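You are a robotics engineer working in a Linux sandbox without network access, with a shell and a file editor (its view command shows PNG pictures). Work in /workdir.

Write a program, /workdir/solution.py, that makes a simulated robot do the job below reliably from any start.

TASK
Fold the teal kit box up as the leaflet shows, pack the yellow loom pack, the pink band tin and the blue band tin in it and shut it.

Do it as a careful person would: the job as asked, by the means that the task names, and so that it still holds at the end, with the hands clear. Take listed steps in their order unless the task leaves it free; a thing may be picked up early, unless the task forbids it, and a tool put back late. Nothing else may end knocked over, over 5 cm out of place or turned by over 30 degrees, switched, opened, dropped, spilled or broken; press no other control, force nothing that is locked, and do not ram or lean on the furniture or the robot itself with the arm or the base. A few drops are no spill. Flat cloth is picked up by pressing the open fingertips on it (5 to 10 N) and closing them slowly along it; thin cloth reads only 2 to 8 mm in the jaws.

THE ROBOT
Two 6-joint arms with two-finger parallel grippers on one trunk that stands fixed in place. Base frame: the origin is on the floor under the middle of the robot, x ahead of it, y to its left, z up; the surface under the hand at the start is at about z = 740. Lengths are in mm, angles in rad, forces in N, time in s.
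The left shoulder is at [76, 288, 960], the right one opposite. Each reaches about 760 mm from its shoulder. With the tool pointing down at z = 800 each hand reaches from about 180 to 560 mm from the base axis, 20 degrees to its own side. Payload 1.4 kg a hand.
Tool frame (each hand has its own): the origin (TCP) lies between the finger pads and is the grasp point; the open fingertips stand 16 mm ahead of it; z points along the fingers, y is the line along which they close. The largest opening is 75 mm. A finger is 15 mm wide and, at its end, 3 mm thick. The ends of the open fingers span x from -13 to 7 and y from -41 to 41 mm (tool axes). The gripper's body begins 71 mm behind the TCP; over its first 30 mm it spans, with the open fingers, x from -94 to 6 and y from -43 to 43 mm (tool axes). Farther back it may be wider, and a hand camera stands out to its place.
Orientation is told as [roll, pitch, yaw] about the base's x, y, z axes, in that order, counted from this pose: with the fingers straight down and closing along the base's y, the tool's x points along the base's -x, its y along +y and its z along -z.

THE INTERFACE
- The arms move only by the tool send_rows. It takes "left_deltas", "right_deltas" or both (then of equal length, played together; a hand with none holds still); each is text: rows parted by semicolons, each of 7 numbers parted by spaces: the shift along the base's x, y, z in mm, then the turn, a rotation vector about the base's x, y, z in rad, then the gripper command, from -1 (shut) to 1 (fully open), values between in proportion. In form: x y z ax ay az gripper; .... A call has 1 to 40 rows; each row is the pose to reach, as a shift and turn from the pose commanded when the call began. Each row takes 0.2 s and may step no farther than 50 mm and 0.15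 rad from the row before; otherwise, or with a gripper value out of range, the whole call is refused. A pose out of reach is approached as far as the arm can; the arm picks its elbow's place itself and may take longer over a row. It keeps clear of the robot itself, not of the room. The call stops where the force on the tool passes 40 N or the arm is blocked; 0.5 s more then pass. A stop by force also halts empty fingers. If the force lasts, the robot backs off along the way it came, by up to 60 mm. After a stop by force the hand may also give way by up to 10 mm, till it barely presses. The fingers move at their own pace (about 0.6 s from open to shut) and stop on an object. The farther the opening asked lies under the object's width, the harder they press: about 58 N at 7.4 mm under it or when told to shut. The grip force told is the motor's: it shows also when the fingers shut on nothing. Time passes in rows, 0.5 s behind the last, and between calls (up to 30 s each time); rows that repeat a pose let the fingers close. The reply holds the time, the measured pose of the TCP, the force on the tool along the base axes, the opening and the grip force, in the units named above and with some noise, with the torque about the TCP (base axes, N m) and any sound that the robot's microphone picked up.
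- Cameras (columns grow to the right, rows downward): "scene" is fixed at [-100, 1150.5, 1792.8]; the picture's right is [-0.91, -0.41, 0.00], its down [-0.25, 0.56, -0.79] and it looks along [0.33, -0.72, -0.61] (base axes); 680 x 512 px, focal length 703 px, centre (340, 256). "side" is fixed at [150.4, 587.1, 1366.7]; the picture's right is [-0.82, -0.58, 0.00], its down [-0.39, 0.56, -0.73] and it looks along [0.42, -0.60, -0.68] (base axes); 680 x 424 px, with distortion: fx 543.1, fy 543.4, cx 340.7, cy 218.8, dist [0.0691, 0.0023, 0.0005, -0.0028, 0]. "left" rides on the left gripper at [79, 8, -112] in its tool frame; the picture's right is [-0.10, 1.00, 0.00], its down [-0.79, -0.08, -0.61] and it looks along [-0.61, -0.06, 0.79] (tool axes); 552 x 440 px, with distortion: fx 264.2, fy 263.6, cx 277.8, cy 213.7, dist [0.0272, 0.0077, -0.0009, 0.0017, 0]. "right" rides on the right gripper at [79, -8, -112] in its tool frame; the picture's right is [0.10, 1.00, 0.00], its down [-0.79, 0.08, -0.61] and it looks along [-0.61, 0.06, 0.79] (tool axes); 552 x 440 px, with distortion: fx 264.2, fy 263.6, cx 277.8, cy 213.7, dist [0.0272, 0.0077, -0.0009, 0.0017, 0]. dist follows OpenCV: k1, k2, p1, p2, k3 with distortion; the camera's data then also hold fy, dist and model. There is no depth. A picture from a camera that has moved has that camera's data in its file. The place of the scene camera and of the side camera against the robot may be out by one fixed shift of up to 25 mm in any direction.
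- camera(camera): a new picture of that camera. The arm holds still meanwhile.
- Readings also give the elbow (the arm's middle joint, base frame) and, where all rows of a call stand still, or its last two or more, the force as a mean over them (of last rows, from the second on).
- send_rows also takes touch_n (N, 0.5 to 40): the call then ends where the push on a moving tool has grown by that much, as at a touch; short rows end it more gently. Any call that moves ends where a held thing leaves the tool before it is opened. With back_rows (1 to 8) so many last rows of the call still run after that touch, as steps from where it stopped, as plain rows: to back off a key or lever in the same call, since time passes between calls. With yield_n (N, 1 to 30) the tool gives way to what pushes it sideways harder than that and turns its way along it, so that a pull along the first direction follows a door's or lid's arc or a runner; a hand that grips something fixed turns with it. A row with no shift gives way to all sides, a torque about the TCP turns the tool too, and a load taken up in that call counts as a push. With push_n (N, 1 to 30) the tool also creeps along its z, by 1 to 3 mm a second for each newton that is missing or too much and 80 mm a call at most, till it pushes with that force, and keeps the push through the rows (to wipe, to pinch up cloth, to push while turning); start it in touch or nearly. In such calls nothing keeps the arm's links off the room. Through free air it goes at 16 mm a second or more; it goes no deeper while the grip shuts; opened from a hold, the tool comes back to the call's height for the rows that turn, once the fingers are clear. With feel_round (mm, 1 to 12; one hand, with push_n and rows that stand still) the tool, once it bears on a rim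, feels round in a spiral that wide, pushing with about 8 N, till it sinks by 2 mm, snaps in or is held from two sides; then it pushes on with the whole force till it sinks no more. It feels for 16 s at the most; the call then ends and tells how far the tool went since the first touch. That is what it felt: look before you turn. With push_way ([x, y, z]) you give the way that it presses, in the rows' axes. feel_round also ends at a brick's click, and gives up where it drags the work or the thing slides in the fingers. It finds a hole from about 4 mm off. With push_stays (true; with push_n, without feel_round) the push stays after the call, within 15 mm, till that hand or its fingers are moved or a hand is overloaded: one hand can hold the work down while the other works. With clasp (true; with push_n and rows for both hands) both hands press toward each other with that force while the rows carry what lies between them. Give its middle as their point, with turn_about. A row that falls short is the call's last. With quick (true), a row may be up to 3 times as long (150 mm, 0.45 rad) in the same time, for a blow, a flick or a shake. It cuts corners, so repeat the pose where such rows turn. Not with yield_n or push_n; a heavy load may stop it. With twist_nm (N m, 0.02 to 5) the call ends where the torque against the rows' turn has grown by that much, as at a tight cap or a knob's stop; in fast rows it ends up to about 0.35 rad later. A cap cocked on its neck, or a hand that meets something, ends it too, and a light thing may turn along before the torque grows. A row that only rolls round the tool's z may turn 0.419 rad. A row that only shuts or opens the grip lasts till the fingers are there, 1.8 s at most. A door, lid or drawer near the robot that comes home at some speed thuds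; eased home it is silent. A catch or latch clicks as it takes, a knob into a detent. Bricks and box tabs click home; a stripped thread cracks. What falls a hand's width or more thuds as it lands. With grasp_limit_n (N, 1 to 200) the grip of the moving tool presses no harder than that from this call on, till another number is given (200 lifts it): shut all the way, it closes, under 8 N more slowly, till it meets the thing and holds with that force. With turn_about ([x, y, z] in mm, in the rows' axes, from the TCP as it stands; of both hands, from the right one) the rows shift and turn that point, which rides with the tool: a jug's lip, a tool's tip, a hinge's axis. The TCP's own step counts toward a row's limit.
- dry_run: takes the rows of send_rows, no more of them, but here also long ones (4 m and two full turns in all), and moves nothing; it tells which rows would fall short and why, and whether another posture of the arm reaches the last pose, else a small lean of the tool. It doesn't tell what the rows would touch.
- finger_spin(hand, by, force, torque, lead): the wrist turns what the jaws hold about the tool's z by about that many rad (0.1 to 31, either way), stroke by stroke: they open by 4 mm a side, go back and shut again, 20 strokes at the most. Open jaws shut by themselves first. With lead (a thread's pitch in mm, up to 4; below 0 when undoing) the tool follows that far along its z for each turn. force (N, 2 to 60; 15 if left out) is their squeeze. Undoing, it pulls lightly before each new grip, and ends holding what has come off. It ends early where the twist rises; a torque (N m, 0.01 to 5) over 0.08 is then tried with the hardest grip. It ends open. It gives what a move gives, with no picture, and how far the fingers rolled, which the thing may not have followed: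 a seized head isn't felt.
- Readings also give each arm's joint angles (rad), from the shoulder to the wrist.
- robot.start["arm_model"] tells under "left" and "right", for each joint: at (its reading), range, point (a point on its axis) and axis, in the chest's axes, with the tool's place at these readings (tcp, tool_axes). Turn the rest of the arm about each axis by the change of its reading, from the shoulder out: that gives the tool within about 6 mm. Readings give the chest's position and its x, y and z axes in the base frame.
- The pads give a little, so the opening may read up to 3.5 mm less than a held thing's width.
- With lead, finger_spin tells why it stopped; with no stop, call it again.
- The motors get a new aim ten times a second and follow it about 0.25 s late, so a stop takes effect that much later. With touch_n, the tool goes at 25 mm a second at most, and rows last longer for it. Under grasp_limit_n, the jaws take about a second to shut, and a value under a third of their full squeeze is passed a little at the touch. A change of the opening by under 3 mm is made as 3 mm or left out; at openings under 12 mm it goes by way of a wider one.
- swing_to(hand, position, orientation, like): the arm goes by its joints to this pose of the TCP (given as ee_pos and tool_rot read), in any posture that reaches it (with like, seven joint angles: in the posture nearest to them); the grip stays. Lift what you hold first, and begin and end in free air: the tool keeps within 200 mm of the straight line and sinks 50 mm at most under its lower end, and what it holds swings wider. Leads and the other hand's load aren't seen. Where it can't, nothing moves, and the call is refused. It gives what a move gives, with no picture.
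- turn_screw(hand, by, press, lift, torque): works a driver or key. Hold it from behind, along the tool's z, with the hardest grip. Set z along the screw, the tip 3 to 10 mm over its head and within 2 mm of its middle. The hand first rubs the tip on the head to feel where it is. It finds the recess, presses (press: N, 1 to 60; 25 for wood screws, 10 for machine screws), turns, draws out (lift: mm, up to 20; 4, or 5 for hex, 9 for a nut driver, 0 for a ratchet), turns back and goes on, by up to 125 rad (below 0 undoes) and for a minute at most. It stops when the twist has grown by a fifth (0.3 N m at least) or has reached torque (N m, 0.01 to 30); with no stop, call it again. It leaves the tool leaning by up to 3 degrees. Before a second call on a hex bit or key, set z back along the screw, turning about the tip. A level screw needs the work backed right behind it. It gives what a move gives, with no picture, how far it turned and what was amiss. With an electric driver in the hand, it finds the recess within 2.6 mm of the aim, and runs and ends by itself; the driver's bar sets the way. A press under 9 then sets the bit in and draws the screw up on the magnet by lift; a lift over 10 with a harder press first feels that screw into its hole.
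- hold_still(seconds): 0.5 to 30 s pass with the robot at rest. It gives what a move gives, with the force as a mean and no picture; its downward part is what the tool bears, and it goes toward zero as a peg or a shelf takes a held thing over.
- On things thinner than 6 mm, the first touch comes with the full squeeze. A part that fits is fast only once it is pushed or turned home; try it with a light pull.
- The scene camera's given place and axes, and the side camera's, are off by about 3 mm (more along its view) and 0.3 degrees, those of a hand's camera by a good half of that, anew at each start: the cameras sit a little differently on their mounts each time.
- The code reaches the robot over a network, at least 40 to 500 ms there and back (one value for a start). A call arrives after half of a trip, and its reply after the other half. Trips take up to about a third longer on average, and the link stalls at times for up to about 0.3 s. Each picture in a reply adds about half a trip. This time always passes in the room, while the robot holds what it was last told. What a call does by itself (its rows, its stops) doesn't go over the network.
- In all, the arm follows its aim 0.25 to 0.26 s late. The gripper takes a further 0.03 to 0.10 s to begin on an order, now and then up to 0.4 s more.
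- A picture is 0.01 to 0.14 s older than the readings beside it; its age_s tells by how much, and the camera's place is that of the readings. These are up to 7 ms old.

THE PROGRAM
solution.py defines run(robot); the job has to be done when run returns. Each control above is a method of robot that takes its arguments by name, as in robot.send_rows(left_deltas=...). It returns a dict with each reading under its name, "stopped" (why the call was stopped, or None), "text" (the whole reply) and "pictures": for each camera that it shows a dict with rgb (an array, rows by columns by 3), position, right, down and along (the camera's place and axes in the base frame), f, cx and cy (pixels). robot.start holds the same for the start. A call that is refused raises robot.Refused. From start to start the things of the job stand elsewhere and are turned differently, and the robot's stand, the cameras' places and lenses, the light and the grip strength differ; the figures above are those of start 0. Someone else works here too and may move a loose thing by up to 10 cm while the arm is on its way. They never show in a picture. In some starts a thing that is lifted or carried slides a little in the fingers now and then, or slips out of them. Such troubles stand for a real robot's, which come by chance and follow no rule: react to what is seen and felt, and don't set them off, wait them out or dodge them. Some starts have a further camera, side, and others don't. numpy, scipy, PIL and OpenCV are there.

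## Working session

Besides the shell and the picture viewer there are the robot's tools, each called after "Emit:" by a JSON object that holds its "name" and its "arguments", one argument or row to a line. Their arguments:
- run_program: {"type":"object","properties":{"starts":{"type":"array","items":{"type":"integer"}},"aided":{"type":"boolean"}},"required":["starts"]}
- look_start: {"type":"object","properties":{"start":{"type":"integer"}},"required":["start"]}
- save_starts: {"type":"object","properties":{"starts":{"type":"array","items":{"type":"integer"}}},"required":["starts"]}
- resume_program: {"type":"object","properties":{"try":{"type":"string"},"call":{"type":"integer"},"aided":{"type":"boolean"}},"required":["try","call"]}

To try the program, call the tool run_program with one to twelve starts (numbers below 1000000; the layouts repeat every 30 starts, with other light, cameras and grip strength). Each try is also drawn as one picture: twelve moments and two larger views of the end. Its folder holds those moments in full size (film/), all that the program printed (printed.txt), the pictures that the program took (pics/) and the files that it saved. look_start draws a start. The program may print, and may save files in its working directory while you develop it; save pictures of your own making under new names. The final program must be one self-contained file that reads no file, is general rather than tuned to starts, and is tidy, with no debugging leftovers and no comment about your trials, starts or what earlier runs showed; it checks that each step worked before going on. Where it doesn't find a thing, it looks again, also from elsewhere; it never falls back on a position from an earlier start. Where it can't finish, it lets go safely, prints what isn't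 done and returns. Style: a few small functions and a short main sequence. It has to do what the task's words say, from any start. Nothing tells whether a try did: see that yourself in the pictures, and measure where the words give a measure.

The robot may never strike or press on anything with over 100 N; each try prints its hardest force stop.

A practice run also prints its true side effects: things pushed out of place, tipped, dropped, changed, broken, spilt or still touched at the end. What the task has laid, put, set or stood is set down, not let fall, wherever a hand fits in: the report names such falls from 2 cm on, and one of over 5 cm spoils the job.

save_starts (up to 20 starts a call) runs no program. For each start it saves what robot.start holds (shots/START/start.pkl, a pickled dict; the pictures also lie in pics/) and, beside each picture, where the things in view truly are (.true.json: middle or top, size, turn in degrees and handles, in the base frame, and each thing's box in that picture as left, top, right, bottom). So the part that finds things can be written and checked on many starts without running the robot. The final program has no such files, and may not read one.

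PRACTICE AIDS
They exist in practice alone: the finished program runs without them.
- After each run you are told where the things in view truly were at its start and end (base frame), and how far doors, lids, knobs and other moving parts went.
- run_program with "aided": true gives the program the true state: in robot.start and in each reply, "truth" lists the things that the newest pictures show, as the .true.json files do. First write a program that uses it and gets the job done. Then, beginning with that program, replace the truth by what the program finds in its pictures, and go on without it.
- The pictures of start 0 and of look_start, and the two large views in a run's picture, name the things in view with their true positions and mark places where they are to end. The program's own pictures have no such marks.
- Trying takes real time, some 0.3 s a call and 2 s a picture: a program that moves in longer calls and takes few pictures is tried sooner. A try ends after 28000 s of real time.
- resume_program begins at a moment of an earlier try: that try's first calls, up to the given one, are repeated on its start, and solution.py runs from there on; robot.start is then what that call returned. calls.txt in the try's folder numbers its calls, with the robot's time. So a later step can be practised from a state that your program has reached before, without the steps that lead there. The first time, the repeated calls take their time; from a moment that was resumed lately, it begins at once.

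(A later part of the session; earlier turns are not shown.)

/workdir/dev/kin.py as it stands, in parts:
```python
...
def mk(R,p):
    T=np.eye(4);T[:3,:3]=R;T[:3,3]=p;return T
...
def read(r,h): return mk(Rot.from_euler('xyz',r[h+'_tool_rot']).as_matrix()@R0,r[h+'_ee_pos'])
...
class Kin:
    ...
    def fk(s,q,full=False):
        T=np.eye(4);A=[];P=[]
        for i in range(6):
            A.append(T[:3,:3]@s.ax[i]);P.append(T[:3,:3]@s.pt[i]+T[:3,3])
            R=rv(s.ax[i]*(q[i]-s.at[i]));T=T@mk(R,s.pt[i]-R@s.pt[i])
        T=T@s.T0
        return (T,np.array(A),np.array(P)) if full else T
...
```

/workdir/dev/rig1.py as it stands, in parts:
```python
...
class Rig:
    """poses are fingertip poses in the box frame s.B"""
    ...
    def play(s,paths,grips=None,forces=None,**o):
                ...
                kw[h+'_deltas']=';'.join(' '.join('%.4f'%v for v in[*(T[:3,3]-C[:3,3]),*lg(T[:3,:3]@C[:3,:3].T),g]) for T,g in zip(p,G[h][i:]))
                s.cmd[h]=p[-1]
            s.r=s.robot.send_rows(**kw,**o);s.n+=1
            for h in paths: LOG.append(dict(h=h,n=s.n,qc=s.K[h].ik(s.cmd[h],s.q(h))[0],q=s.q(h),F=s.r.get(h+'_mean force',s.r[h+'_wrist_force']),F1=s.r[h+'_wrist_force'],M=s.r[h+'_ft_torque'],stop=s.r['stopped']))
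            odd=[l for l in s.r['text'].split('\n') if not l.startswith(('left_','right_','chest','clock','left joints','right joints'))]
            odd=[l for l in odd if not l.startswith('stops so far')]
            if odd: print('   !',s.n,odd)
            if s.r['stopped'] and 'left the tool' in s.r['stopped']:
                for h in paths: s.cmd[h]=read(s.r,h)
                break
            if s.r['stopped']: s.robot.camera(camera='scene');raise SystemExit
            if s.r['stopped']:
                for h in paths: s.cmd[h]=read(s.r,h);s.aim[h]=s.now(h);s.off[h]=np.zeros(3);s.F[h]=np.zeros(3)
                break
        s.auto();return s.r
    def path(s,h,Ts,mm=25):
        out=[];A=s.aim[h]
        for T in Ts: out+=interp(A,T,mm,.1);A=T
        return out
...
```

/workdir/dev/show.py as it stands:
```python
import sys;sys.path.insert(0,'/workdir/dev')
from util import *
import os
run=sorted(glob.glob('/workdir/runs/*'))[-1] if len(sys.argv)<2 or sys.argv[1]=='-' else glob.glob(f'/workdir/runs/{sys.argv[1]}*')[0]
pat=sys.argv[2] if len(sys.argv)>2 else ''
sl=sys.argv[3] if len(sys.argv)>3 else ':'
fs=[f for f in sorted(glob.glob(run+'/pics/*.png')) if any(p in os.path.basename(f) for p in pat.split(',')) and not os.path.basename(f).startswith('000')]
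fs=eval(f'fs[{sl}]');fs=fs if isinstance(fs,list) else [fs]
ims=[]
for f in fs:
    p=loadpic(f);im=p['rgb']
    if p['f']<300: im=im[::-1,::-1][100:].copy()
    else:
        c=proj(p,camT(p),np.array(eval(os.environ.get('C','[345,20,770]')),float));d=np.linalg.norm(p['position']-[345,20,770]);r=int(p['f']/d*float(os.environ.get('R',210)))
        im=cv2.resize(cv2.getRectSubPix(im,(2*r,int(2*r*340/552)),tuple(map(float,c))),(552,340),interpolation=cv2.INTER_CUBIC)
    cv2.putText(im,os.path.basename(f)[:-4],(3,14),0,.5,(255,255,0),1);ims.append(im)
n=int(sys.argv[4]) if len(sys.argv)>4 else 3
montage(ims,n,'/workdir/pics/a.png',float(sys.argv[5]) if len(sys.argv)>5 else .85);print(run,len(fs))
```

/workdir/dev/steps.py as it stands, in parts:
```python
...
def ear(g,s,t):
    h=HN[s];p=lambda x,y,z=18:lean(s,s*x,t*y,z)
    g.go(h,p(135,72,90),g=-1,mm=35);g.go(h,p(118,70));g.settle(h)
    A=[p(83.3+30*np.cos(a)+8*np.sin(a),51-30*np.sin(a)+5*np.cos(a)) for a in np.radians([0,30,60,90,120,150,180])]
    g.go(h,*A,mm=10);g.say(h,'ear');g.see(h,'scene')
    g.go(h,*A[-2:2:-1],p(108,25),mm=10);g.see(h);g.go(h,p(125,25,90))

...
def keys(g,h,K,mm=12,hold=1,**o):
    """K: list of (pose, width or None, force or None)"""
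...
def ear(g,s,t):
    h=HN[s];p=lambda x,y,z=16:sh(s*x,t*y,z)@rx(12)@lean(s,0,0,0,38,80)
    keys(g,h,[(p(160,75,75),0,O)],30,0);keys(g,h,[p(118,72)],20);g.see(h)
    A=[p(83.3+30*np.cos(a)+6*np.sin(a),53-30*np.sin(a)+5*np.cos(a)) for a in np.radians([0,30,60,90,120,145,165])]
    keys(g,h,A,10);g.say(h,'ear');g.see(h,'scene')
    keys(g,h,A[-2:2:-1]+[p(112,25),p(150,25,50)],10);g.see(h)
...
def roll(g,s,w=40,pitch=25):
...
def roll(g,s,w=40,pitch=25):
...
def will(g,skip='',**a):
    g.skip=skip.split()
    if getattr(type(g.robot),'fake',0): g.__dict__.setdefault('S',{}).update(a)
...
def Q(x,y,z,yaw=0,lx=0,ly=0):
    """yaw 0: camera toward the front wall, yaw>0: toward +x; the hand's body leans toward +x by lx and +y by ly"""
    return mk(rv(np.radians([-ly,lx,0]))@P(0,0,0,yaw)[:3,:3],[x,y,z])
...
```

Emit:
{"name": "resume_program", "arguments": {
  "try": "053_start19",
  "call": 271,
  "aided": true
}}

```text
start 19: the program ran to its end; ended at 471 s after 38 calls; force stops 0; side effects: kit box left side is still touched; kit box left inner is still touched; kit box flap is still touched; picture: runs/055_start19/film.png
truly, at the start (base frame, mm): teal kit box middle [334.0, 22.0, 741.0], turned -115.0 degrees; yellow loom pack middle [396.0, -427.0, 758.0], turned 152.0 degrees; teal kit box inside top [338.0, 20.0, 742.0], turned -115.0 degrees; pink band tin middle [467.0, -295.0, 757.0], turned 152.0 degrees; blue band tin middle [431.0, -361.0, 757.0], turned 152.0 degrees; teal kit box front wall middle [266.0, 53.0, 741.0], turned to 0.0 degrees (shut 90.0, open 0.0); teal kit box right front ear middle [223.0, -43.0, 741.0], turned to -0.0 degrees (shut 90.0, open 0.0); teal kit box right outer wall middle [288.0, -79.0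, 741.0], turned to -0.0 degrees (shut 90.0, open 0.0); teal kit box right wall top middle [277.0, -104.0, 741.0], turned to -0.0 degrees (shut 90.0, open 0.0); teal kit box right inner wall middle [265.0, -128.0, 741.0], turned to -0.0 degrees (shut 90.0, open 0.0); teal kit box right back ear middle [358.0, -105.0, 741.0], turned to 0.0 degrees (shut 90.0, open 0.0); teal kit box back wall middle [403.0, -10.0, 741.0], turned to -0.0 degrees (shut 90.0, open 0.0); teal kit box left front ear middle [311.0, 149.0, 741.0], turned to -0.0 degrees (shut 90.0, open 0.0); teal kit box left outer wall middle [381.0, 123.0, 741.0], turned to -0.0 degrees (shut 90.0, open 0.0); party goods board middle [431.0, -361.0, 744.0], turned 152.0 degrees; teal kit box left wall top middle [392.0, 148.0, 741.0], turned to -0.0 degrees (shut 90.0, open 0.0)
truly, at the end (base frame, mm): teal kit box middle [375.0, 73.0, 742.0], turned -79.0 degrees; yellow loom pack middle [396.0, -427.0, 758.0], turned 152.0 degrees; teal kit box inside top [378.0, 73.0, 743.0], turned -79.0 degrees; pink band tin middle [467.0, -295.0, 757.0], turned 152.0 degrees; blue band tin middle [431.0, -361.0, 757.0], turned 152.0 degrees; teal kit box left front ear middle [329.0, 149.0, 765.0], turned to 89.4 degrees (shut 90.0, open 0.0); teal kit box left inner wall middle [359.0, 153.0, 767.0], turned to 88.3 degrees (shut 90.0, open 0.0); teal kit box left outer wall middle [358.0, 157.0, 766.0], turned to 89.5 degrees (shut 90.0, open 0.0); teal kit box left wall top middle [358.0, 155.0, 791.0], turned to 92.3 degrees (shut 90.0, open 0.0); teal kit box left back ear middle [387.0, 161.0, 764.0], turned to 89.4 degrees (shut 90.0, open 0.0); teal kit box right lid wing middle [447.0, -10.0, 844.0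], turned to 3.4 degrees (shut 90.0, open 0.0); teal kit box lid middle [429.0, 84.0, 842.0], turned to -4.9 degrees (shut 90.0, open 0.0); teal kit box back wall middle [425.0, 83.0, 767.0], turned to 89.8 degrees (shut 90.0, open 0.0); teal kit box right back ear middle [457.0, -14.0, 766.0], turned to -35.0 degrees (shut 90.0, open 0.0); teal kit box front wall middle [324.0, 63.0, 767.0], turned to 89.0 degrees (shut 90.0, open 0.0); teal kit box left lid wing middle [410.0, 178.0, 842.0], turned to 0.1 degrees (shut 90.0, open 0.0)
truly, parts that move: teal kit box front wall turns from 90 (shut) to 0 (open) degrees: 0 at the start, 0 to 89 on the way, 89 at the end; teal kit box right front ear turns from 90 (shut) to 0 (open) degrees: -0 at the start, -3.1 to -0 on the way, -3.1 at the end; teal kit box right outer wall turns from 90 (shut) to 0 (open) degrees: -0 at the start, -0 to 0.7 on the way, 0.2 at the end; teal kit box right wall top turns from 90 (shut) to 0 (open) degrees: -0 at the start, -0 to 0.3 on the way, 0.3 at the end; teal kit box right inner wall turns from 90 (shut) to 0 (open) degrees: -0 at the start, -0 to 0.4 on the way, 0.4 at the end; teal kit box right back ear turns from 90 (shut) to 0 (open) degrees: 0 at the start, -35 to 0 on the way, -35 at the end; teal kit box back wall turns from 90 (shut) to 0 (open) degrees: -0 at the start, -0 to 91 on the way, 89.8 at the end; teal kit box left front ear turns from 90 (shut) to 0 (open) degrees: -0 at the start, -0 to 89.8 on the way, 89.4 at the end
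e=89.5 liw=89.6 low=90.0 lwt=91.0 l=-3.8 rfe=-3.1 rlw=2.7
[290] box [-0.4 -2.   1. ] [ 0.  0. -1.] tilt 0 bw=90.1 fw=89.0 lfe=89.5 low=90.0 lwt=91.1 rbe=-35.0 rfe=-3.1 rlw=2.2
[294] box [ 0.4 -3.1 13. ] [ 0.  0. -1.] tilt 4 bw=90.0 fw=89.0 lfe=89.4 low=89.5 lwt=91.1 rbe=-35.0 rlw=2.8
[297] box [-0.2 -1.   1. ] [0. 0. 0.] tilt 0 fw=89.0 lfe=89.8 liw=89.2 low=90.4 lwt=91.4 rbe=-35.0 rfe=-3.1 rlw=2.8
[298]  right aim [95.2  0.  81.4] at [ 49.8  45.2 130.1] F [  5.6 -24.7  18.2]
[299] box [-0.2 -1.   1. ] [0. 0. 0.] tilt 0 bw=90.0 fw=89.0 lfe=89.7 liw=89.1 low=90.3 lwt=91.5 l=-3.5 rbe=-35.0 rlw=3.4
   ! 300 ['the right forearm leant on something, up to 5 N']
[300]  right aim [75.9 -0.  22.3] at [41.6 39.4 64.2] F [-12.8  14.9 -25. ] w 24.3
[301] box [-0.2 -1.   1. ] [0. 0. 0.] tilt 0 bw=90.0 fw=89.0 lbe=89.7 lfe=89.7 liw=89.0 low=90.2 lwt=91.6 l=-4.2 rbe=-35.0 rlw=3.4
   ! 302 ['right hand out of reach, approached as far as the arm can: row 2 (row 2: the arm would meet the other arm; short by 5.0 mm and 0.105 rad)', 'the right forearm leant on something, up to 10 N']
[302]  right aim [86.5  0.  22. ] at [50.3 43.3 67.9] F [-19.8  29.1 -37.8] w 17.4
[303] box [0. 0. 2.] [0. 0. 0.] tilt 1 bw=89.9 fw=89.0 lbe=89.4 lfe=89.4 liw=88.4 low=89.5 lwt=92.2 l=-5.1 rbe=-35.0 rlw=3.4
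   ! 304 ['right hand out of reach, approached as far as the arm can: row 1 (row 1: the arm would meet the other arm; short by 9.0 mm and 0.105 rad)', 'the right forearm leant on something, up to 8 N']
[304]  right aim [84.  0. 22.] at [50.4 43.8 68.1] F [ -8.   10.8 -21.3]
[305] box [0. 0. 2.] [0. 0. 0.] tilt 1 bw=89.8 fw=89.0 lbe=89.4 lfe=89.4 liw=88.4 low=89.5 lwt=92.2 l=-5.2 rbe=-35.0 rlw=3.4
   ! 306 ['right hand out of reach, approached as far as the arm can: row 1 (row 1: the arm would meet the other arm; short by 4.0 mm and 0.087 rad)', 'the left forearm leant on something, up to 6 N']
[306]  right aim [84.  0. 22.] at [50.3 43.8 68.1] F [  3.9  -3.9 -10.2]
[307] box [0. 0. 2.] [0. 0. 0.] tilt 1 bw=89.8 fw=89.0 lbe=89.4 lfe=89.4 liw=88.4 low=89.5 lwt=92.2 l=-5.0 rbe=-35.0 rlw=3.4
   ! 308 ['right hand out of reach, approached as far as the arm can: row 1 (row 1: the arm would meet the other arm; short by 8.0 mm and 0.035 rad)', 'the right forearm leant on something, up to 9 N']
[308]  right aim [82.  0. 22.] at [50.7 44.3 68.4] F [ -8.   10.2 -19.4] w 12.0
[309] box [-0.8  1.2  2. ] [0. 0. 0.] tilt 1 bw=89.8 fw=89.0 lbe=89.4 lfe=89.4 liw=88.3 low=89.5 lwt=92.3 l=-4.9 rbe=-35.0 rlw=3.4
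```

```bash
cd /workdir; cut -c1-220 runs/055_start19/printed.txt | head -18; C=[378,50,790] R=330 python3 dev/show.py - scene,right,left 0:6 3 .7
```

```text
[274] slide left aim [-83.4 -28.5  22. ] at [-85.9 -29.6  21.5] F [  0.1  -1.6 -14.4] w 5.7
[275] box [  0.7 -22.5   1. ] [0. 0. 0.] tilt 0 bw=91.0 fw=89.0 lfe=89.5 liw=89.8 low=89.9 lwt=90.8 l=-2.2 rfe=-3.1
[279] box [-0.2 -1.   1. ] [0. 0. 0.] tilt 0 bw=91.0 fw=89.0 lfe=89.5 low=89.9 lwt=90.9 rbe=-35.0
[280] ear right aim [61.  48.5 22. ] at [25.9 87.  67.7] F [-11.6  18.8  11.3] w 6.0
[281] box [-0.2 -1.   1. ] [0. 0. 0.] tilt 0 bw=91.0 fw=89.0 lfe=89.5 low=89.9 lwt=90.9 rbe=-35.0
[283] box [-0.4 -2.   1. ] [ 0.  0. -1.] tilt 0 bw=91.0 fw=89.0 lfe=89.5 low=90.0 lwt=90.9 rbe=-35.0
[286] box [-0.4 -2.   1. ] [ 0.  0. -1.] tilt 0 bw=90.1 fw=89.0 lbe=89.5 lfe=89.5 liw=89.6 low=90.0 lwt=91.0 l=-4.2 rfe=-3.1 rlw=-2.3
[287] ear right aim [ 61.  -48.5  22. ] at [25.2 -9.3 68.1] F [-13.5  16.4  10.7] w 5.7
[288] box [-0.4 -2.   1. ] [ 0.  0. -1.] tilt 0 bw=90.1 fw=89.0 lbe=89.5 lfe=89.5 liw=89.6 low=90.0 lwt=91.0 l=-3.8 rfe=-3.1 rlw=2.7
[290] box [-0.4 -2.   1. ] [ 0.  0. -1.] tilt 0 bw=90.1 fw=89.0 lfe=89.5 low=90.0 lwt=91.1 rbe=-35.0 rfe=-3.1 rlw=2.2
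[294] box [ 0.4 -3.1 13. ] [ 0.  0. -1.] tilt 4 bw=90.0 fw=89.0 lfe=89.4 low=89.5 lwt=91.1 rbe=-35.0 rlw=2.8
[297] box [-0.2 -1.   1. ] [0. 0. 0.] tilt 0 fw=89.0 lfe=89.8 liw=89.2 low=90.4 lwt=91.4 rbe=-35.0 rfe=-3.1 rlw=2.8
[298]  right aim [95.2  0.  81.4] at [ 49.8  45.2 130.1] F [  5.6 -24.7  18.2]
[299] box [-0.2 -1.   1. ] [0. 0. 0.] tilt 0 bw=90.0 fw=89.0 lfe=89.7 liw=89.1 low=90.3 lwt=91.5 l=-3.5 rbe=-35.0 rlw=3.4
   ! 300 ['the right forearm leant on something, up to 5 N']
[300]  right aim [75.9 -0.  22.3] at [41.6 39.4 64.2] F [-12.8  14.9 -25. ] w 24.3
[301] box [-0.2 -1.   1. ] [0. 0. 0.] tilt 0 bw=90.0 fw=89.0 lbe=89.7 lfe=89.7 liw=89.0 low=90.2 lwt=91.6 l=-4.2 rbe=-35.0 rlw=3.4
   ! 302 ['right hand out of reach, approached as far as the arm can: row 2 (row 2: the arm would meet the other arm; short by 5.0 mm and 0.105 rad)', 'the right forearm leant on something, up to 10 N']
/workdir/runs/055_start19 6
```

View /workdir/pics/a.png

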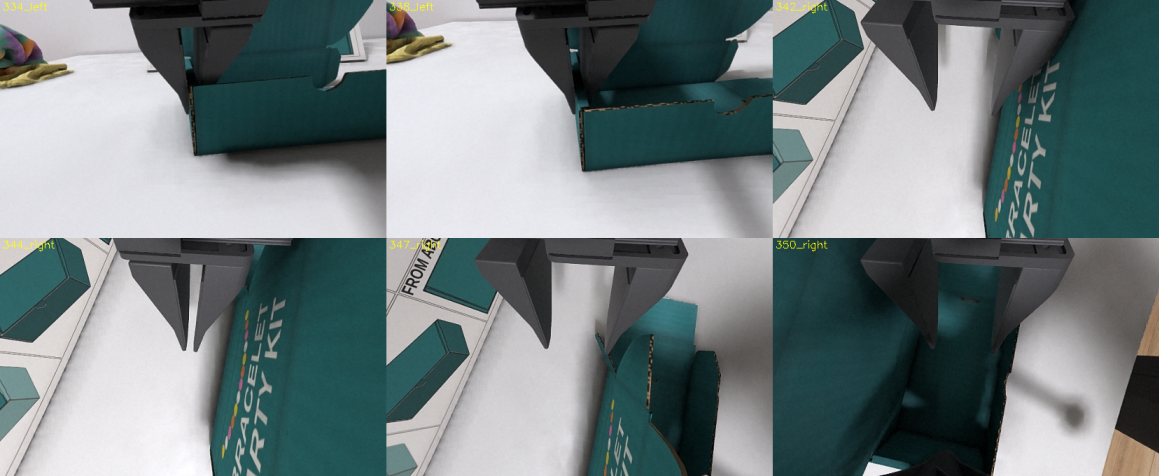

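```bash
cd /workdir; python3 - <<'E'
import pickle,sys;sys.path.insert(0,'dev')
from kin import *
s=open('dev/rig1.py').read()
s=s.replace("""                for h in paths: s.cmd[h]=read(s.r,h)
                break""","""                for h in H: s.cmd[h]=read(s.r,h)
                break""")
open('dev/rig1.py','w').write(s)
a=pickle.load(open('runs/051_start19/st249.pkl','rb'));C=a['cmd']['right'];M=a['K']['right'].fk(a['qq']['right']);print(M[:3,3]-C[:3,3])
f='runs/055_start19/st275.pkl';b=pickle.load(open(f,'rb'));c=b['cmd']['right']
b['cmd']['right']=mk(c[:3,:3]@C[:3,:3].T@M[:3,:3],c[:3,3]+M[:3,3]-C[:3,3]);print(b['cmd']['right'][:3,3],b['K']['right'].fk(b['qq']['right'])[:3,3]);pickle.dump(b,open(f,'wb'))
E
cat > solution.py <<'E'
import sys;sys.path.insert(0,'/workdir/dev')
from steps import *
def run(robot):
    g=Rig(robot,(55,275));h='left';r='right';s=-1
    will(g,'low lwt liw fw',fw=91,bw=91,lbe=90,rbe=-36,lfe=90,rfe=-3,low=90,lwt=90,liw=90)
    keys(g,r,[Q(200,60,80,-70,35,0)],25,0)
    ear(g,1,1);ear(g,1,-1)
    keys(g,r,[Q(190,15,90,-40,15,-5)],25,0)
    roll(g,1,h)
E
python3 dev/fake.py 19 55 275 2>&1 | cut -c1-200 | grep -v @
```

```text
[36.93679354 52.07348241 51.79007824]
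[361.40355293 -85.01653923 924.52647344] [357.2993266  -85.50050946 920.19970587]
ok 309 calls 57 s
```

Emit:
{"name": "resume_program", "arguments": {
  "try": "055_start19",
  "call": 275,
  "aided": true
}}

```text
start 19: the program ran to its end; ended at 473 s after 34 calls; force stops 0; side effects: kit box left side is still touched; kit box left inner is still touched; picture: runs/056_start19/film.png
truly, at the start (base frame, mm): teal kit box middle [334.0, 22.0, 741.0], turned -115.0 degrees; yellow loom pack middle [396.0, -427.0, 758.0], turned 152.0 degrees; teal kit box inside top [338.0, 20.0, 742.0], turned -115.0 degrees; pink band tin middle [467.0, -295.0, 757.0], turned 152.0 degrees; blue band tin middle [431.0, -361.0, 757.0], turned 152.0 degrees; teal kit box front wall middle [266.0, 53.0, 741.0], turned to 0.0 degrees (shut 90.0, open 0.0); teal kit box right front ear middle [223.0, -43.0, 741.0], turned to -0.0 degrees (shut 90.0, open 0.0); teal kit box right outer wall middle [288.0, -79.0, 741.0], turned to -0.0 degrees (shut 90.0, open 0.0); teal kit box right wall top middle [277.0, -104.0, 741.0], turned to -0.0 degrees (shut 90.0, open 0.0); teal kit box right inner wall middle [265.0, -128.0, 741.0], turned to -0.0 degrees (shut 90.0, open 0.0); teal kit box right back ear middle [358.0, -105.0, 741.0], turned to 0.0 degrees (shut 90.0, open 0.0); teal kit box back wall middle [403.0, -10.0, 741.0], turned to -0.0 degrees (shut 90.0, open 0.0); teal kit box left front ear middle [311.0, 149.0, 741.0], turned to -0.0 degrees (shut 90.0, open 0.0); teal kit box left outer wall middle [381.0, 123.0, 741.0], turned to -0.0 degrees (shut 90.0, open 0.0); party goods board middle [431.0, -361.0, 744.0], turned 152.0 degrees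; teal kit box left wall top middle [392.0, 148.0, 741.0], turned to -0.0 degrees (shut 90.0, open 0.0)
truly, at the end (base frame, mm): teal kit box middle [376.0, 75.0, 741.0], turned -77.0 degrees; yellow loom pack middle [396.0, -427.0, 758.0], turned 152.0 degrees; pink band tin middle [467.0, -295.0, 757.0], turned 152.0 degrees; blue band tin middle [431.0, -361.0, 757.0], turned 152.0 degrees; teal kit box left front ear middle [328.0, 150.0, 765.0], turned to 89.5 degrees (shut 90.0, open 0.0); teal kit box left inner wall middle [358.0, 155.0, 767.0], turned to 88.7 degrees (shut 90.0, open 0.0); teal kit box left outer wall middle [357.0, 159.0, 766.0], turned to 89.7 degrees (shut 90.0, open 0.0); teal kit box left wall top middle [357.0, 157.0, 791.0], turned to 91.9 degrees (shut 90.0, open 0.0); teal kit box right outer wall middle [400.0, -33.0, 742.0], turned to 0.5 degrees (shut 90.0, open 0.0); teal kit box right wall top middle [405.0, -59.0, 743.0], turned to 35.6 degrees (shut 90.0, open 0.0); teal kit box left back ear middle [386.0, 163.0, 764.0], turned to 89.5 degrees (shut 90.0, open 0.0); teal kit box right front ear middle [347.0, -39.0, 765.0], turned to -1.3 degrees (shut 90.0, open 0.0); teal kit box right back ear middle [446.0, -17.0, 765.0], turned to 4.7 degrees (shut 90.0, open 0.0); teal kit box right inner wall middle [410.0, -80.0, 760.0], turned to 1.8 degrees (shut 90.0, open 0.0); teal kit box front wall middle [325.0, 64.0, 766.0], turned to 87.7 degrees (shut 90.0, open 0.0); teal kit box left lid wing middle [407.0, 181.0, 843.0], turned to 0.3 degrees (shut 90.0, open 0.0)
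truly, parts that move: teal kit box front wall turns from 90 (shut) to 0 (open) degrees: 0 at the start, 0 to 89 on the way, 87.7 at the end; teal kit box right front ear turns from 90 (shut) to 0 (open) degrees: -0 at the start, -13.8 to 27.3 on the way, -1.3 at the end; teal kit box right outer wall turns from 90 (shut) to 0 (open) degrees: -0 at the start, -0.1 to 2 on the way, 0.5 at the end; teal kit box right wall top turns from 90 (shut) to 0 (open) degrees: -0 at the start, -0 to 35.8 on the way, 35.6 at the end; teal kit box right inner wall turns from 90 (shut) to 0 (open) degrees: -0 at the start, -0 to 10.6 on the way, 1.8 at the end; teal kit box right back ear turns from 90 (shut) to 0 (open) degrees: 0 at the start, -35 to 15.5 on the way, 4.7 at the end; teal kit box back wall turns from 90 (shut) to 0 (open) degrees: -0 at the start, -0 to 91.5 on the way, 91.5 at the end; teal kit box left front ear turns from 90 (shut) to 0 (open) degrees: -0 at the start, -0 to 89.8 on the way, 89.5 at the end
3.5   2. ] [0. 0. 0.] tilt 1 bw=91.5 fw=89.0 lfe=89.8 low=90.4 lwt=91.0 l=-2.2 rbe=15.5
[280] ear right aim [61.  48.5 22. ] at [66.8 45.6 13.7] F [ 1.  -3.4 -0.3] w 6.6
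[281] box [  0.5 -23.5   2. ] [0. 0. 0.] tilt 1 bw=91.4 fw=89.0 lfe=89.8 low=90.4 lwt=91.2 l=-2.3 rbe=4.8
[283] box [  0.1 -25.5   1. ] [ 0.  0. -1.] tilt 0 bw=91.5 fw=89.0 lfe=89.5 low=90.0 lwt=91.3 l=-2.4 rbe=4.8 rlw=7.5
[286] box [  0.1 -25.5   1. ] [ 0.  0. -1.] tilt 0 fw=88.6 lbe=89.6 lfe=89.6 liw=89.3 low=90.1 lwt=91.3 rbe=4.8 rfe=-13.8
[287] ear right aim [ 61.  -48.5  22. ] at [ 62.2 -52.1  16.1] F [ 3.7 -4.   0.1] w 5.7
[288] box [  0.1 -25.5   1. ] [ 0.  0. -1.] tilt 0 fw=88.6 lbe=89.6 lfe=89.6 liw=89.3 low=90.1 lwt=91.3 rbe=4.8
[290] box [  0.1 -25.5   1. ] [ 0.  0. -1.] tilt 0 fw=87.4 lfe=89.6 low=90.2 lwt=91.3 rbe=4.8 rlw=7.5
[294] box [  0.1 -25.5  13. ] [ 0.  0. -1.] tilt 4 fw=87.5 lbe=89.5 lfe=89.4 liw=89.3 low=89.5 lwt=91.3 rbe=4.8
[297] box [  0.3 -24.5   1. ] [ 0.  0. -1.] tilt 0 bw=91.5 fw=87.6 lfe=89.8 liw=89.0 low=90.4 lwt=91.6 rbe=4.7 riw=10.6 rwt=11.4
[298]  right aim [95.2  0.  81.4] at [89.4 -7.5 79.1] F [ 0.2  0.6 -1.1]
[299] box [  0.3 -24.5   1. ] [ 0.  0. -1.] tilt 0 fw=87.7 lbe=89.8 lfe=89.8 liw=89.0 low=90.4 lwt=91.6 rbe=4.7 rlw=7.5
[300]  right aim [75.9 -0.  22.3] at [ 88.6 -14.8   8.1] F [ 0.6 -0.7  1.3] w 24.0
[301] box [ -0.7 -24.3   1. ] [ 0.  0. -1.] tilt 0 fw=87.7 lbe=89.8 lfe=89.8 liw=89.0 low=90.4 lwt=91.6 rbe=4.7 rlw=3.6 rwt=35.8
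[302]  right aim [86.5  0.  22. ] at [85.5 -3.8 18.4] F [ 2.1 -1.4  2.1]
[303] box [ -2. -21.   1.] [0. 0. 2.] tilt 0 fw=87.7 lbe=89.8 lfe=89.8 liw=89.0 low=90.4 lwt=91.6 rbe=4.7 rwt=35.6
[304]  right aim [84.  0. 22.] at [ 90.2 -13.3   9.2] F [ 1.2 -0.8  1.7]
[305] box [ -2. -21.   1.] [0. 0. 2.] tilt 0 fw=87.7 lbe=89.8 lfe=89.8 liw=89.0 low=90.4 lwt=91.6 rbe=4.7 rlw=4.1 rwt=35.6
   ! 306 ['the right forearm leant on something, up to 9 N']
[306]  right aim [84.  0. 22.] at [101.6 -18.6   4.1] F [ 0.8 -1.7  3.4]
[307] box [ -1.9 -20.    1. ] [0. 0. 2.] tilt 0 fw=87.7 lbe=89.5 lfe=89.5 liw=88.7 low=89.7 lwt=91.9 rbe=4.7 rwt=35.6
   ! 308 ['right hand out of reach, approached as far as the arm can: row 1 (row 1: the arm would meet the other arm; short by 10.0 mm and 0.035 rad)', 'the right forearm leant on something, up to 6 N']
[308]  right aim [82.  0. 22.] at [101.4 -18.5   4.2] F [-9.   7.3 -8.4] w 12.0
[309] box [ -1.9 -20.    1. ] [0. 0. 2.] tilt 0 fw=87.7 lbe=89.5 lfe=89.5 liw=88.7 low=89.7 lwt=91.9 rbe=4.7 rwt=35.6
```

```bash
cd /workdir; ls; wc -l dev/*.py; cat solution.py; cat dev/rig1.py
```

```text
dev
pics
runs
shots
solution.py
start0
   33 dev/body.py
   47 dev/boxm.py
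   28 dev/cal.py
   41 dev/fake.py
   49 dev/flat.py
   38 dev/kin.py
   49 dev/outline.py
   23 dev/reach.py
   37 dev/refine.py
   30 dev/rig0.py
  129 dev/rig1.py
   18 dev/show.py
  393 dev/steps.py
   32 dev/util.py
  947 total
import sys;sys.path.insert(0,'/workdir/dev')
from steps import *
def run(robot):
    g=Rig(robot,(55,275));h='left';r='right';s=-1
    will(g,'low lwt liw fw',fw=91,bw=91,lbe=90,rbe=-36,lfe=90,rfe=-3,low=90,lwt=90,liw=90)
    keys(g,r,[Q(200,60,80,-70,35,0)],25,0)
    ear(g,1,1);ear(g,1,-1)
    keys(g,r,[Q(190,15,90,-40,15,-5)],25,0)
    roll(g,1,h)
import numpy as np,pickle,os
from kin import *
from rig0 import interp,H
from util import camT,boxT
import flat
from scipy.optimize import least_squares
np.set_printoptions(precision=1,suppress=True,linewidth=200)
LOG=[]
KP=np.array([80,80,80,10,10,10.]);SG=np.array([.4,.6,.7,.06,.06,.05])
FR=np.array([.22,.35,.28,.065,.05,.05])
TIP=mk(np.eye(3),[0,0,16])
class Rig:
    """poses are fingertip poses in the box frame s.B"""
    def __init__(s,robot,state=None):
        s.robot=robot;s.r=robot.start;s.dz={h:0. for h in H};s.sg={h:np.zeros(6) for h in H};s.ql={};s.F={h:np.zeros(3) for h in H}
        if isinstance(state,tuple):
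            import glob
            state=glob.glob(f'/workdir/runs/{state[0]:03d}*')[0]+f'/st{state[1]}.pkl'
        if state:
            s.__dict__.update(pickle.load(open(state,'rb')));return
        s.K={h:Kin(s.r['arm_model'][h]) for h in H};s.dq={h:np.zeros(6) for h in H}
        s.cmd={h:read(s.r,h) for h in H};s.g={h:1. for h in H};s.n=0;s.A={};s.off={h:np.zeros(3) for h in H};s.note(s.r['truth'])
        s.aim={h:s.now(h) for h in H}
    def save(s,name):
        pickle.dump({k:v for k,v in s.__dict__.items() if k not in('robot','r')},open(f'{name}.pkl','wb'));print('SAVED',name,'call',s.n,os.getcwd())
    def auto(s): s.qq={h:s.q(h) for h in H};pickle.dump({k:v for k,v in s.__dict__.items() if k not in('robot','r')},open(f'st{s.n}.pkl','wb'))
    def note(s,tr):
        for t in tr:
            if 'now' in t:
                s.A[t['name'][13:]]=t['now']
                if not getattr(type(s.robot),'fake',0): s.__dict__.setdefault('S',{})[''.join(w[0] for w in t['name'][13:].split())]=t['now']
            if t['name']=='teal kit box': s.tb=t
        if not hasattr(s,'B'): s.B=boxT(s.tb);s.B[2,3]=740
    def rebase(s,B=None):
        if B is None: B=boxT(s.tb);B[2,3]=740
        for h in H: s.aim[h]=inv(B)@s.B@s.aim[h]
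        s.B=B
    def q(s,h): return s.K[h].ik(read(s.r,h),np.array(s.r[h+'_joint angles'])[JI])[0]
    def now(s,h): return sh(0,0,-s.dz[h])@inv(s.B)@s.K[h].fk(s.q(h)+s.dq[h])@TIP
    def Jt(s,h,q):
        T,J=s.K[h].jac(q);return s.B[:3,:3].T@(J[:3]+np.cross(J[3:].T,T[:3,2]*16).T)/1000
    def force(s,h):
        q=s.q(h);e=s.K[h].ik(s.cmd[h],q)[0]-q-s.sg[h]*FR/KP
        return np.linalg.lstsq(s.Jt(h,q).T/SG[:,None],KP*e/SG,rcond=None)[0]
    def play(s,paths,grips=None,forces=None,**o):
        n=max(len(p) for p in paths.values());P={};G={}
        for h,p in paths.items():
            q=s.q(h)+s.dq[h];P[h]=[]
            if not hasattr(s,'F'): s.F={h:np.zeros(3) for h in H}
            F=list((forces or {}).get(h,[s.F[h]]));F=(F+[F[-1]]*n)[:n];s.F[h]=np.array(F[-1],float)
            for T,f in zip((p+[p[-1]]*n)[:n],F):
                q,e=s.K[h].ik(s.B@sh(0,0,s.dz[h])@T@inv(TIP),q);s.sg[h]=np.clip(s.sg[h]+(q-s.ql.get(h,q))/.003,-1,1);s.ql[h]=q;m=s.K[h].margin(q-s.dq[h])
                if e>1 or m.min()<.01: raise RuntimeError(f'{h} unreachable {T[:3,3]} {np.degrees(q)} {e}')
                W=s.K[h].fk(q-s.dq[h]+(s.Jt(h,q).T@f+s.sg[h]*FR)/KP*(not getattr(type(s.robot),'fake',0)));W[:3,3]+=s.off[h];P[h].append(W)
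            G[h]=(grips or {}).get(h,[s.g[h]]);G[h]=(list(G[h])+[G[h][-1]]*n)[:n];s.g[h]=G[h][-1];s.aim[h]=p[-1]
        if getattr(type(s.robot),'fake',0) and getattr(s,'S',None) is not None:
            import boxm;m={}
            for h,p in paths.items():
                for T,gg in zip(p,G[h]):
                    for k,d in boxm.near(T@inv(TIP),(gg+1)*37.5,1 if h=='left' else -1,s.S,getattr(s,'skip',()) or ()).items(): m[(h[0],)+k]=min(m.get((h[0],)+k,99),d)
            if m: print(f'   @{s.n+1}',' '.join(f"{'/'.join(k)}:{d:.0f}" for k,d in m.items()))
        Q={h:[s.cmd[h]] for h in P};G2={h:[] for h in P}
        for i in range(n):
            k=max(len(interp(Q[h][-1],P[h][i],48,.145)) for h in P)
            for h in P:
                A=Q[h][-1];w=lg(P[h][i][:3,:3]@A[:3,:3].T);Q[h]+=[mk(rv(w*j/k)@A[:3,:3],A[:3,3]+(P[h][i][:3,3]-A[:3,3])*j/k) for j in range(1,k+1)];G2[h]+=[G[h][i]]*k
        P={h:Q[h][1:] for h in P};G=G2;n=len(G[h])
        for i in range(0,n,40):
            kw={}
            for h,p in P.items():
                p=p[i:i+40];C=s.cmd[h]
                kw[h+'_deltas']=';'.join(' '.join('%.4f'%v for v in[*(T[:3,3]-C[:3,3]),*lg(T[:3,:3]@C[:3,:3].T),g]) for T,g in zip(p,G[h][i:]))
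                s.cmd[h]=p[-1]
            s.r=s.robot.send_rows(**kw,**o);s.n+=1
            for h in paths: LOG.append(dict(h=h,n=s.n,qc=s.K[h].ik(s.cmd[h],s.q(h))[0],q=s.q(h),F=s.r.get(h+'_mean force',s.r[h+'_wrist_force']),F1=s.r[h+'_wrist_force'],M=s.r[h+'_ft_torque'],stop=s.r['stopped']))
            odd=[l for l in s.r['text'].split('\n') if not l.startswith(('left_','right_','chest','clock','left joints','right joints'))]
            odd=[l for l in odd if not l.startswith('stops so far')]
            if odd: print('   !',s.n,odd)
            if s.r['stopped'] and 'left the tool' in s.r['stopped']:
                for h in H: s.cmd[h]=read(s.r,h)
                break
            if s.r['stopped']: s.robot.camera(camera='scene');raise SystemExit
            if s.r['stopped']:
                for h in paths: s.cmd[h]=read(s.r,h);s.aim[h]=s.now(h);s.off[h]=np.zeros(3);s.F[h]=np.zeros(3)
                break
        s.auto();return s.r
    def path(s,h,Ts,mm=25):
        out=[];A=s.aim[h]
        for T in Ts: out+=interp(A,T,mm,.1);A=T
        return out
    def go(s,h,*Ts,mm=25,hold=1,g=None,F=None,**o):
        if g is not None: s.g[h]=g
        if not hasattr(s,'F'): s.F={h:np.zeros(3) for h in H}
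        p=s.path(h,Ts or [s.aim[h]],mm);F=s.F[h] if F is None else np.array(F,float)
        n=int(np.linalg.norm(F-s.F[h])/2.5)+1;p=p+[p[-1]]*max(0,n-len(p))
        return s.play({h:p+[p[-1]]*hold},forces={h:[s.F[h]+(F-s.F[h])*(k+1)/len(p) for k in range(len(p))]},**o)
    def shifted(s,h,d): T=s.aim[h].copy();T[:3,3]+=d;return T
    def land(s,h,z,F):
        T=s.aim[h].copy();T[2,3]=z;s.go(h,T,mm=6,F=[0,0,-2.5],hold=2);T=T.copy();T[2,3]=s.now(h)[2,3];s.go(h,T,F=F,hold=2)
    def settle(s,h,n=2,mask=(1,1,1)):
        for _ in range(n):
            e=(s.aim[h][:3,3]-s.now(h)[:3,3])*mask
            if np.linalg.norm(e)<.7: break
            s.off[h]=s.off[h]+s.B[:3,:3]@e*.8;s.play({h:[s.aim[h]]*3})
    def say(s,h,msg=''):
        if getattr(type(s.robot),'fake',0): return
        N=s.now(h);print(f'[{s.n}]',msg,h,'aim',s.aim[h][:3,3],'at',N[:3,3],'F',s.force(h),*(('w',s.r[h+'_grip_width']) if s.r[h+'_grip_width']>.3 else ()))
    def snap(s,c):
        r=s.robot.camera(camera=c);s.n+=1;s.note(r['truth']);s.auto();return r['pictures'][c]
    def see(s,*cs):
        s.A={}
        for c in cs or('side',): s.snap(c)
        if getattr(type(s.robot),'fake',0): return
        T=inv(s.B)@boxT(s.tb)
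        print(f'[{s.n}] box',T[:3,3],np.degrees(lg(T[:3,:3])),'tilt',s.tb['tilt'],' '.join(f"{''.join(w[0] for w in k.split())}={v:.1f}" for k,v in sorted(s.A.items()) if abs(v)>2))
    def calibrate(s,h,poses):
        obs=[];Bz=s.B@mk(np.eye(3),[0,0,.8])
        for T in poses:
            s.go(h,T,mm=35);p=s.snap(h)
            if p is None: continue
            M=inv(read(s.r,h))@camT(p)
            C,n,e=flat.fit_multi(p,inv(Bz)@s.K[h].fk(s.q(h)+s.dq[h])@M)
            if n>80: obs.append((s.q(h),Bz@C@inv(M)))
            def res(x): return np.r_[np.concatenate([np.r_[(A:=s.K[h].fk(q+x))[:3,3]-G[:3,3],200*lg(A[:3,:3]@G[:3,:3].T)] for q,G in obs]),x*20]
            x=least_squares(res,s.dq[h]);s.dq[h]=x.x;print(h,n,np.degrees(x.x),np.abs(x.fun).max().round(1));s.aim[h]=s.now(h)
def P(x,y,z,yaw=0,pitch=0,roll=0):
    """yaw 0: camera toward the front wall; pitch>0: fingers point away from the camera side; roll>0: fingers point to the tool's left"""
    return ftool([x,y,z],yaw+90,-pitch,roll)
def sh(x=0,y=0,z=0): return mk(np.eye(3),[x,y,z])
```

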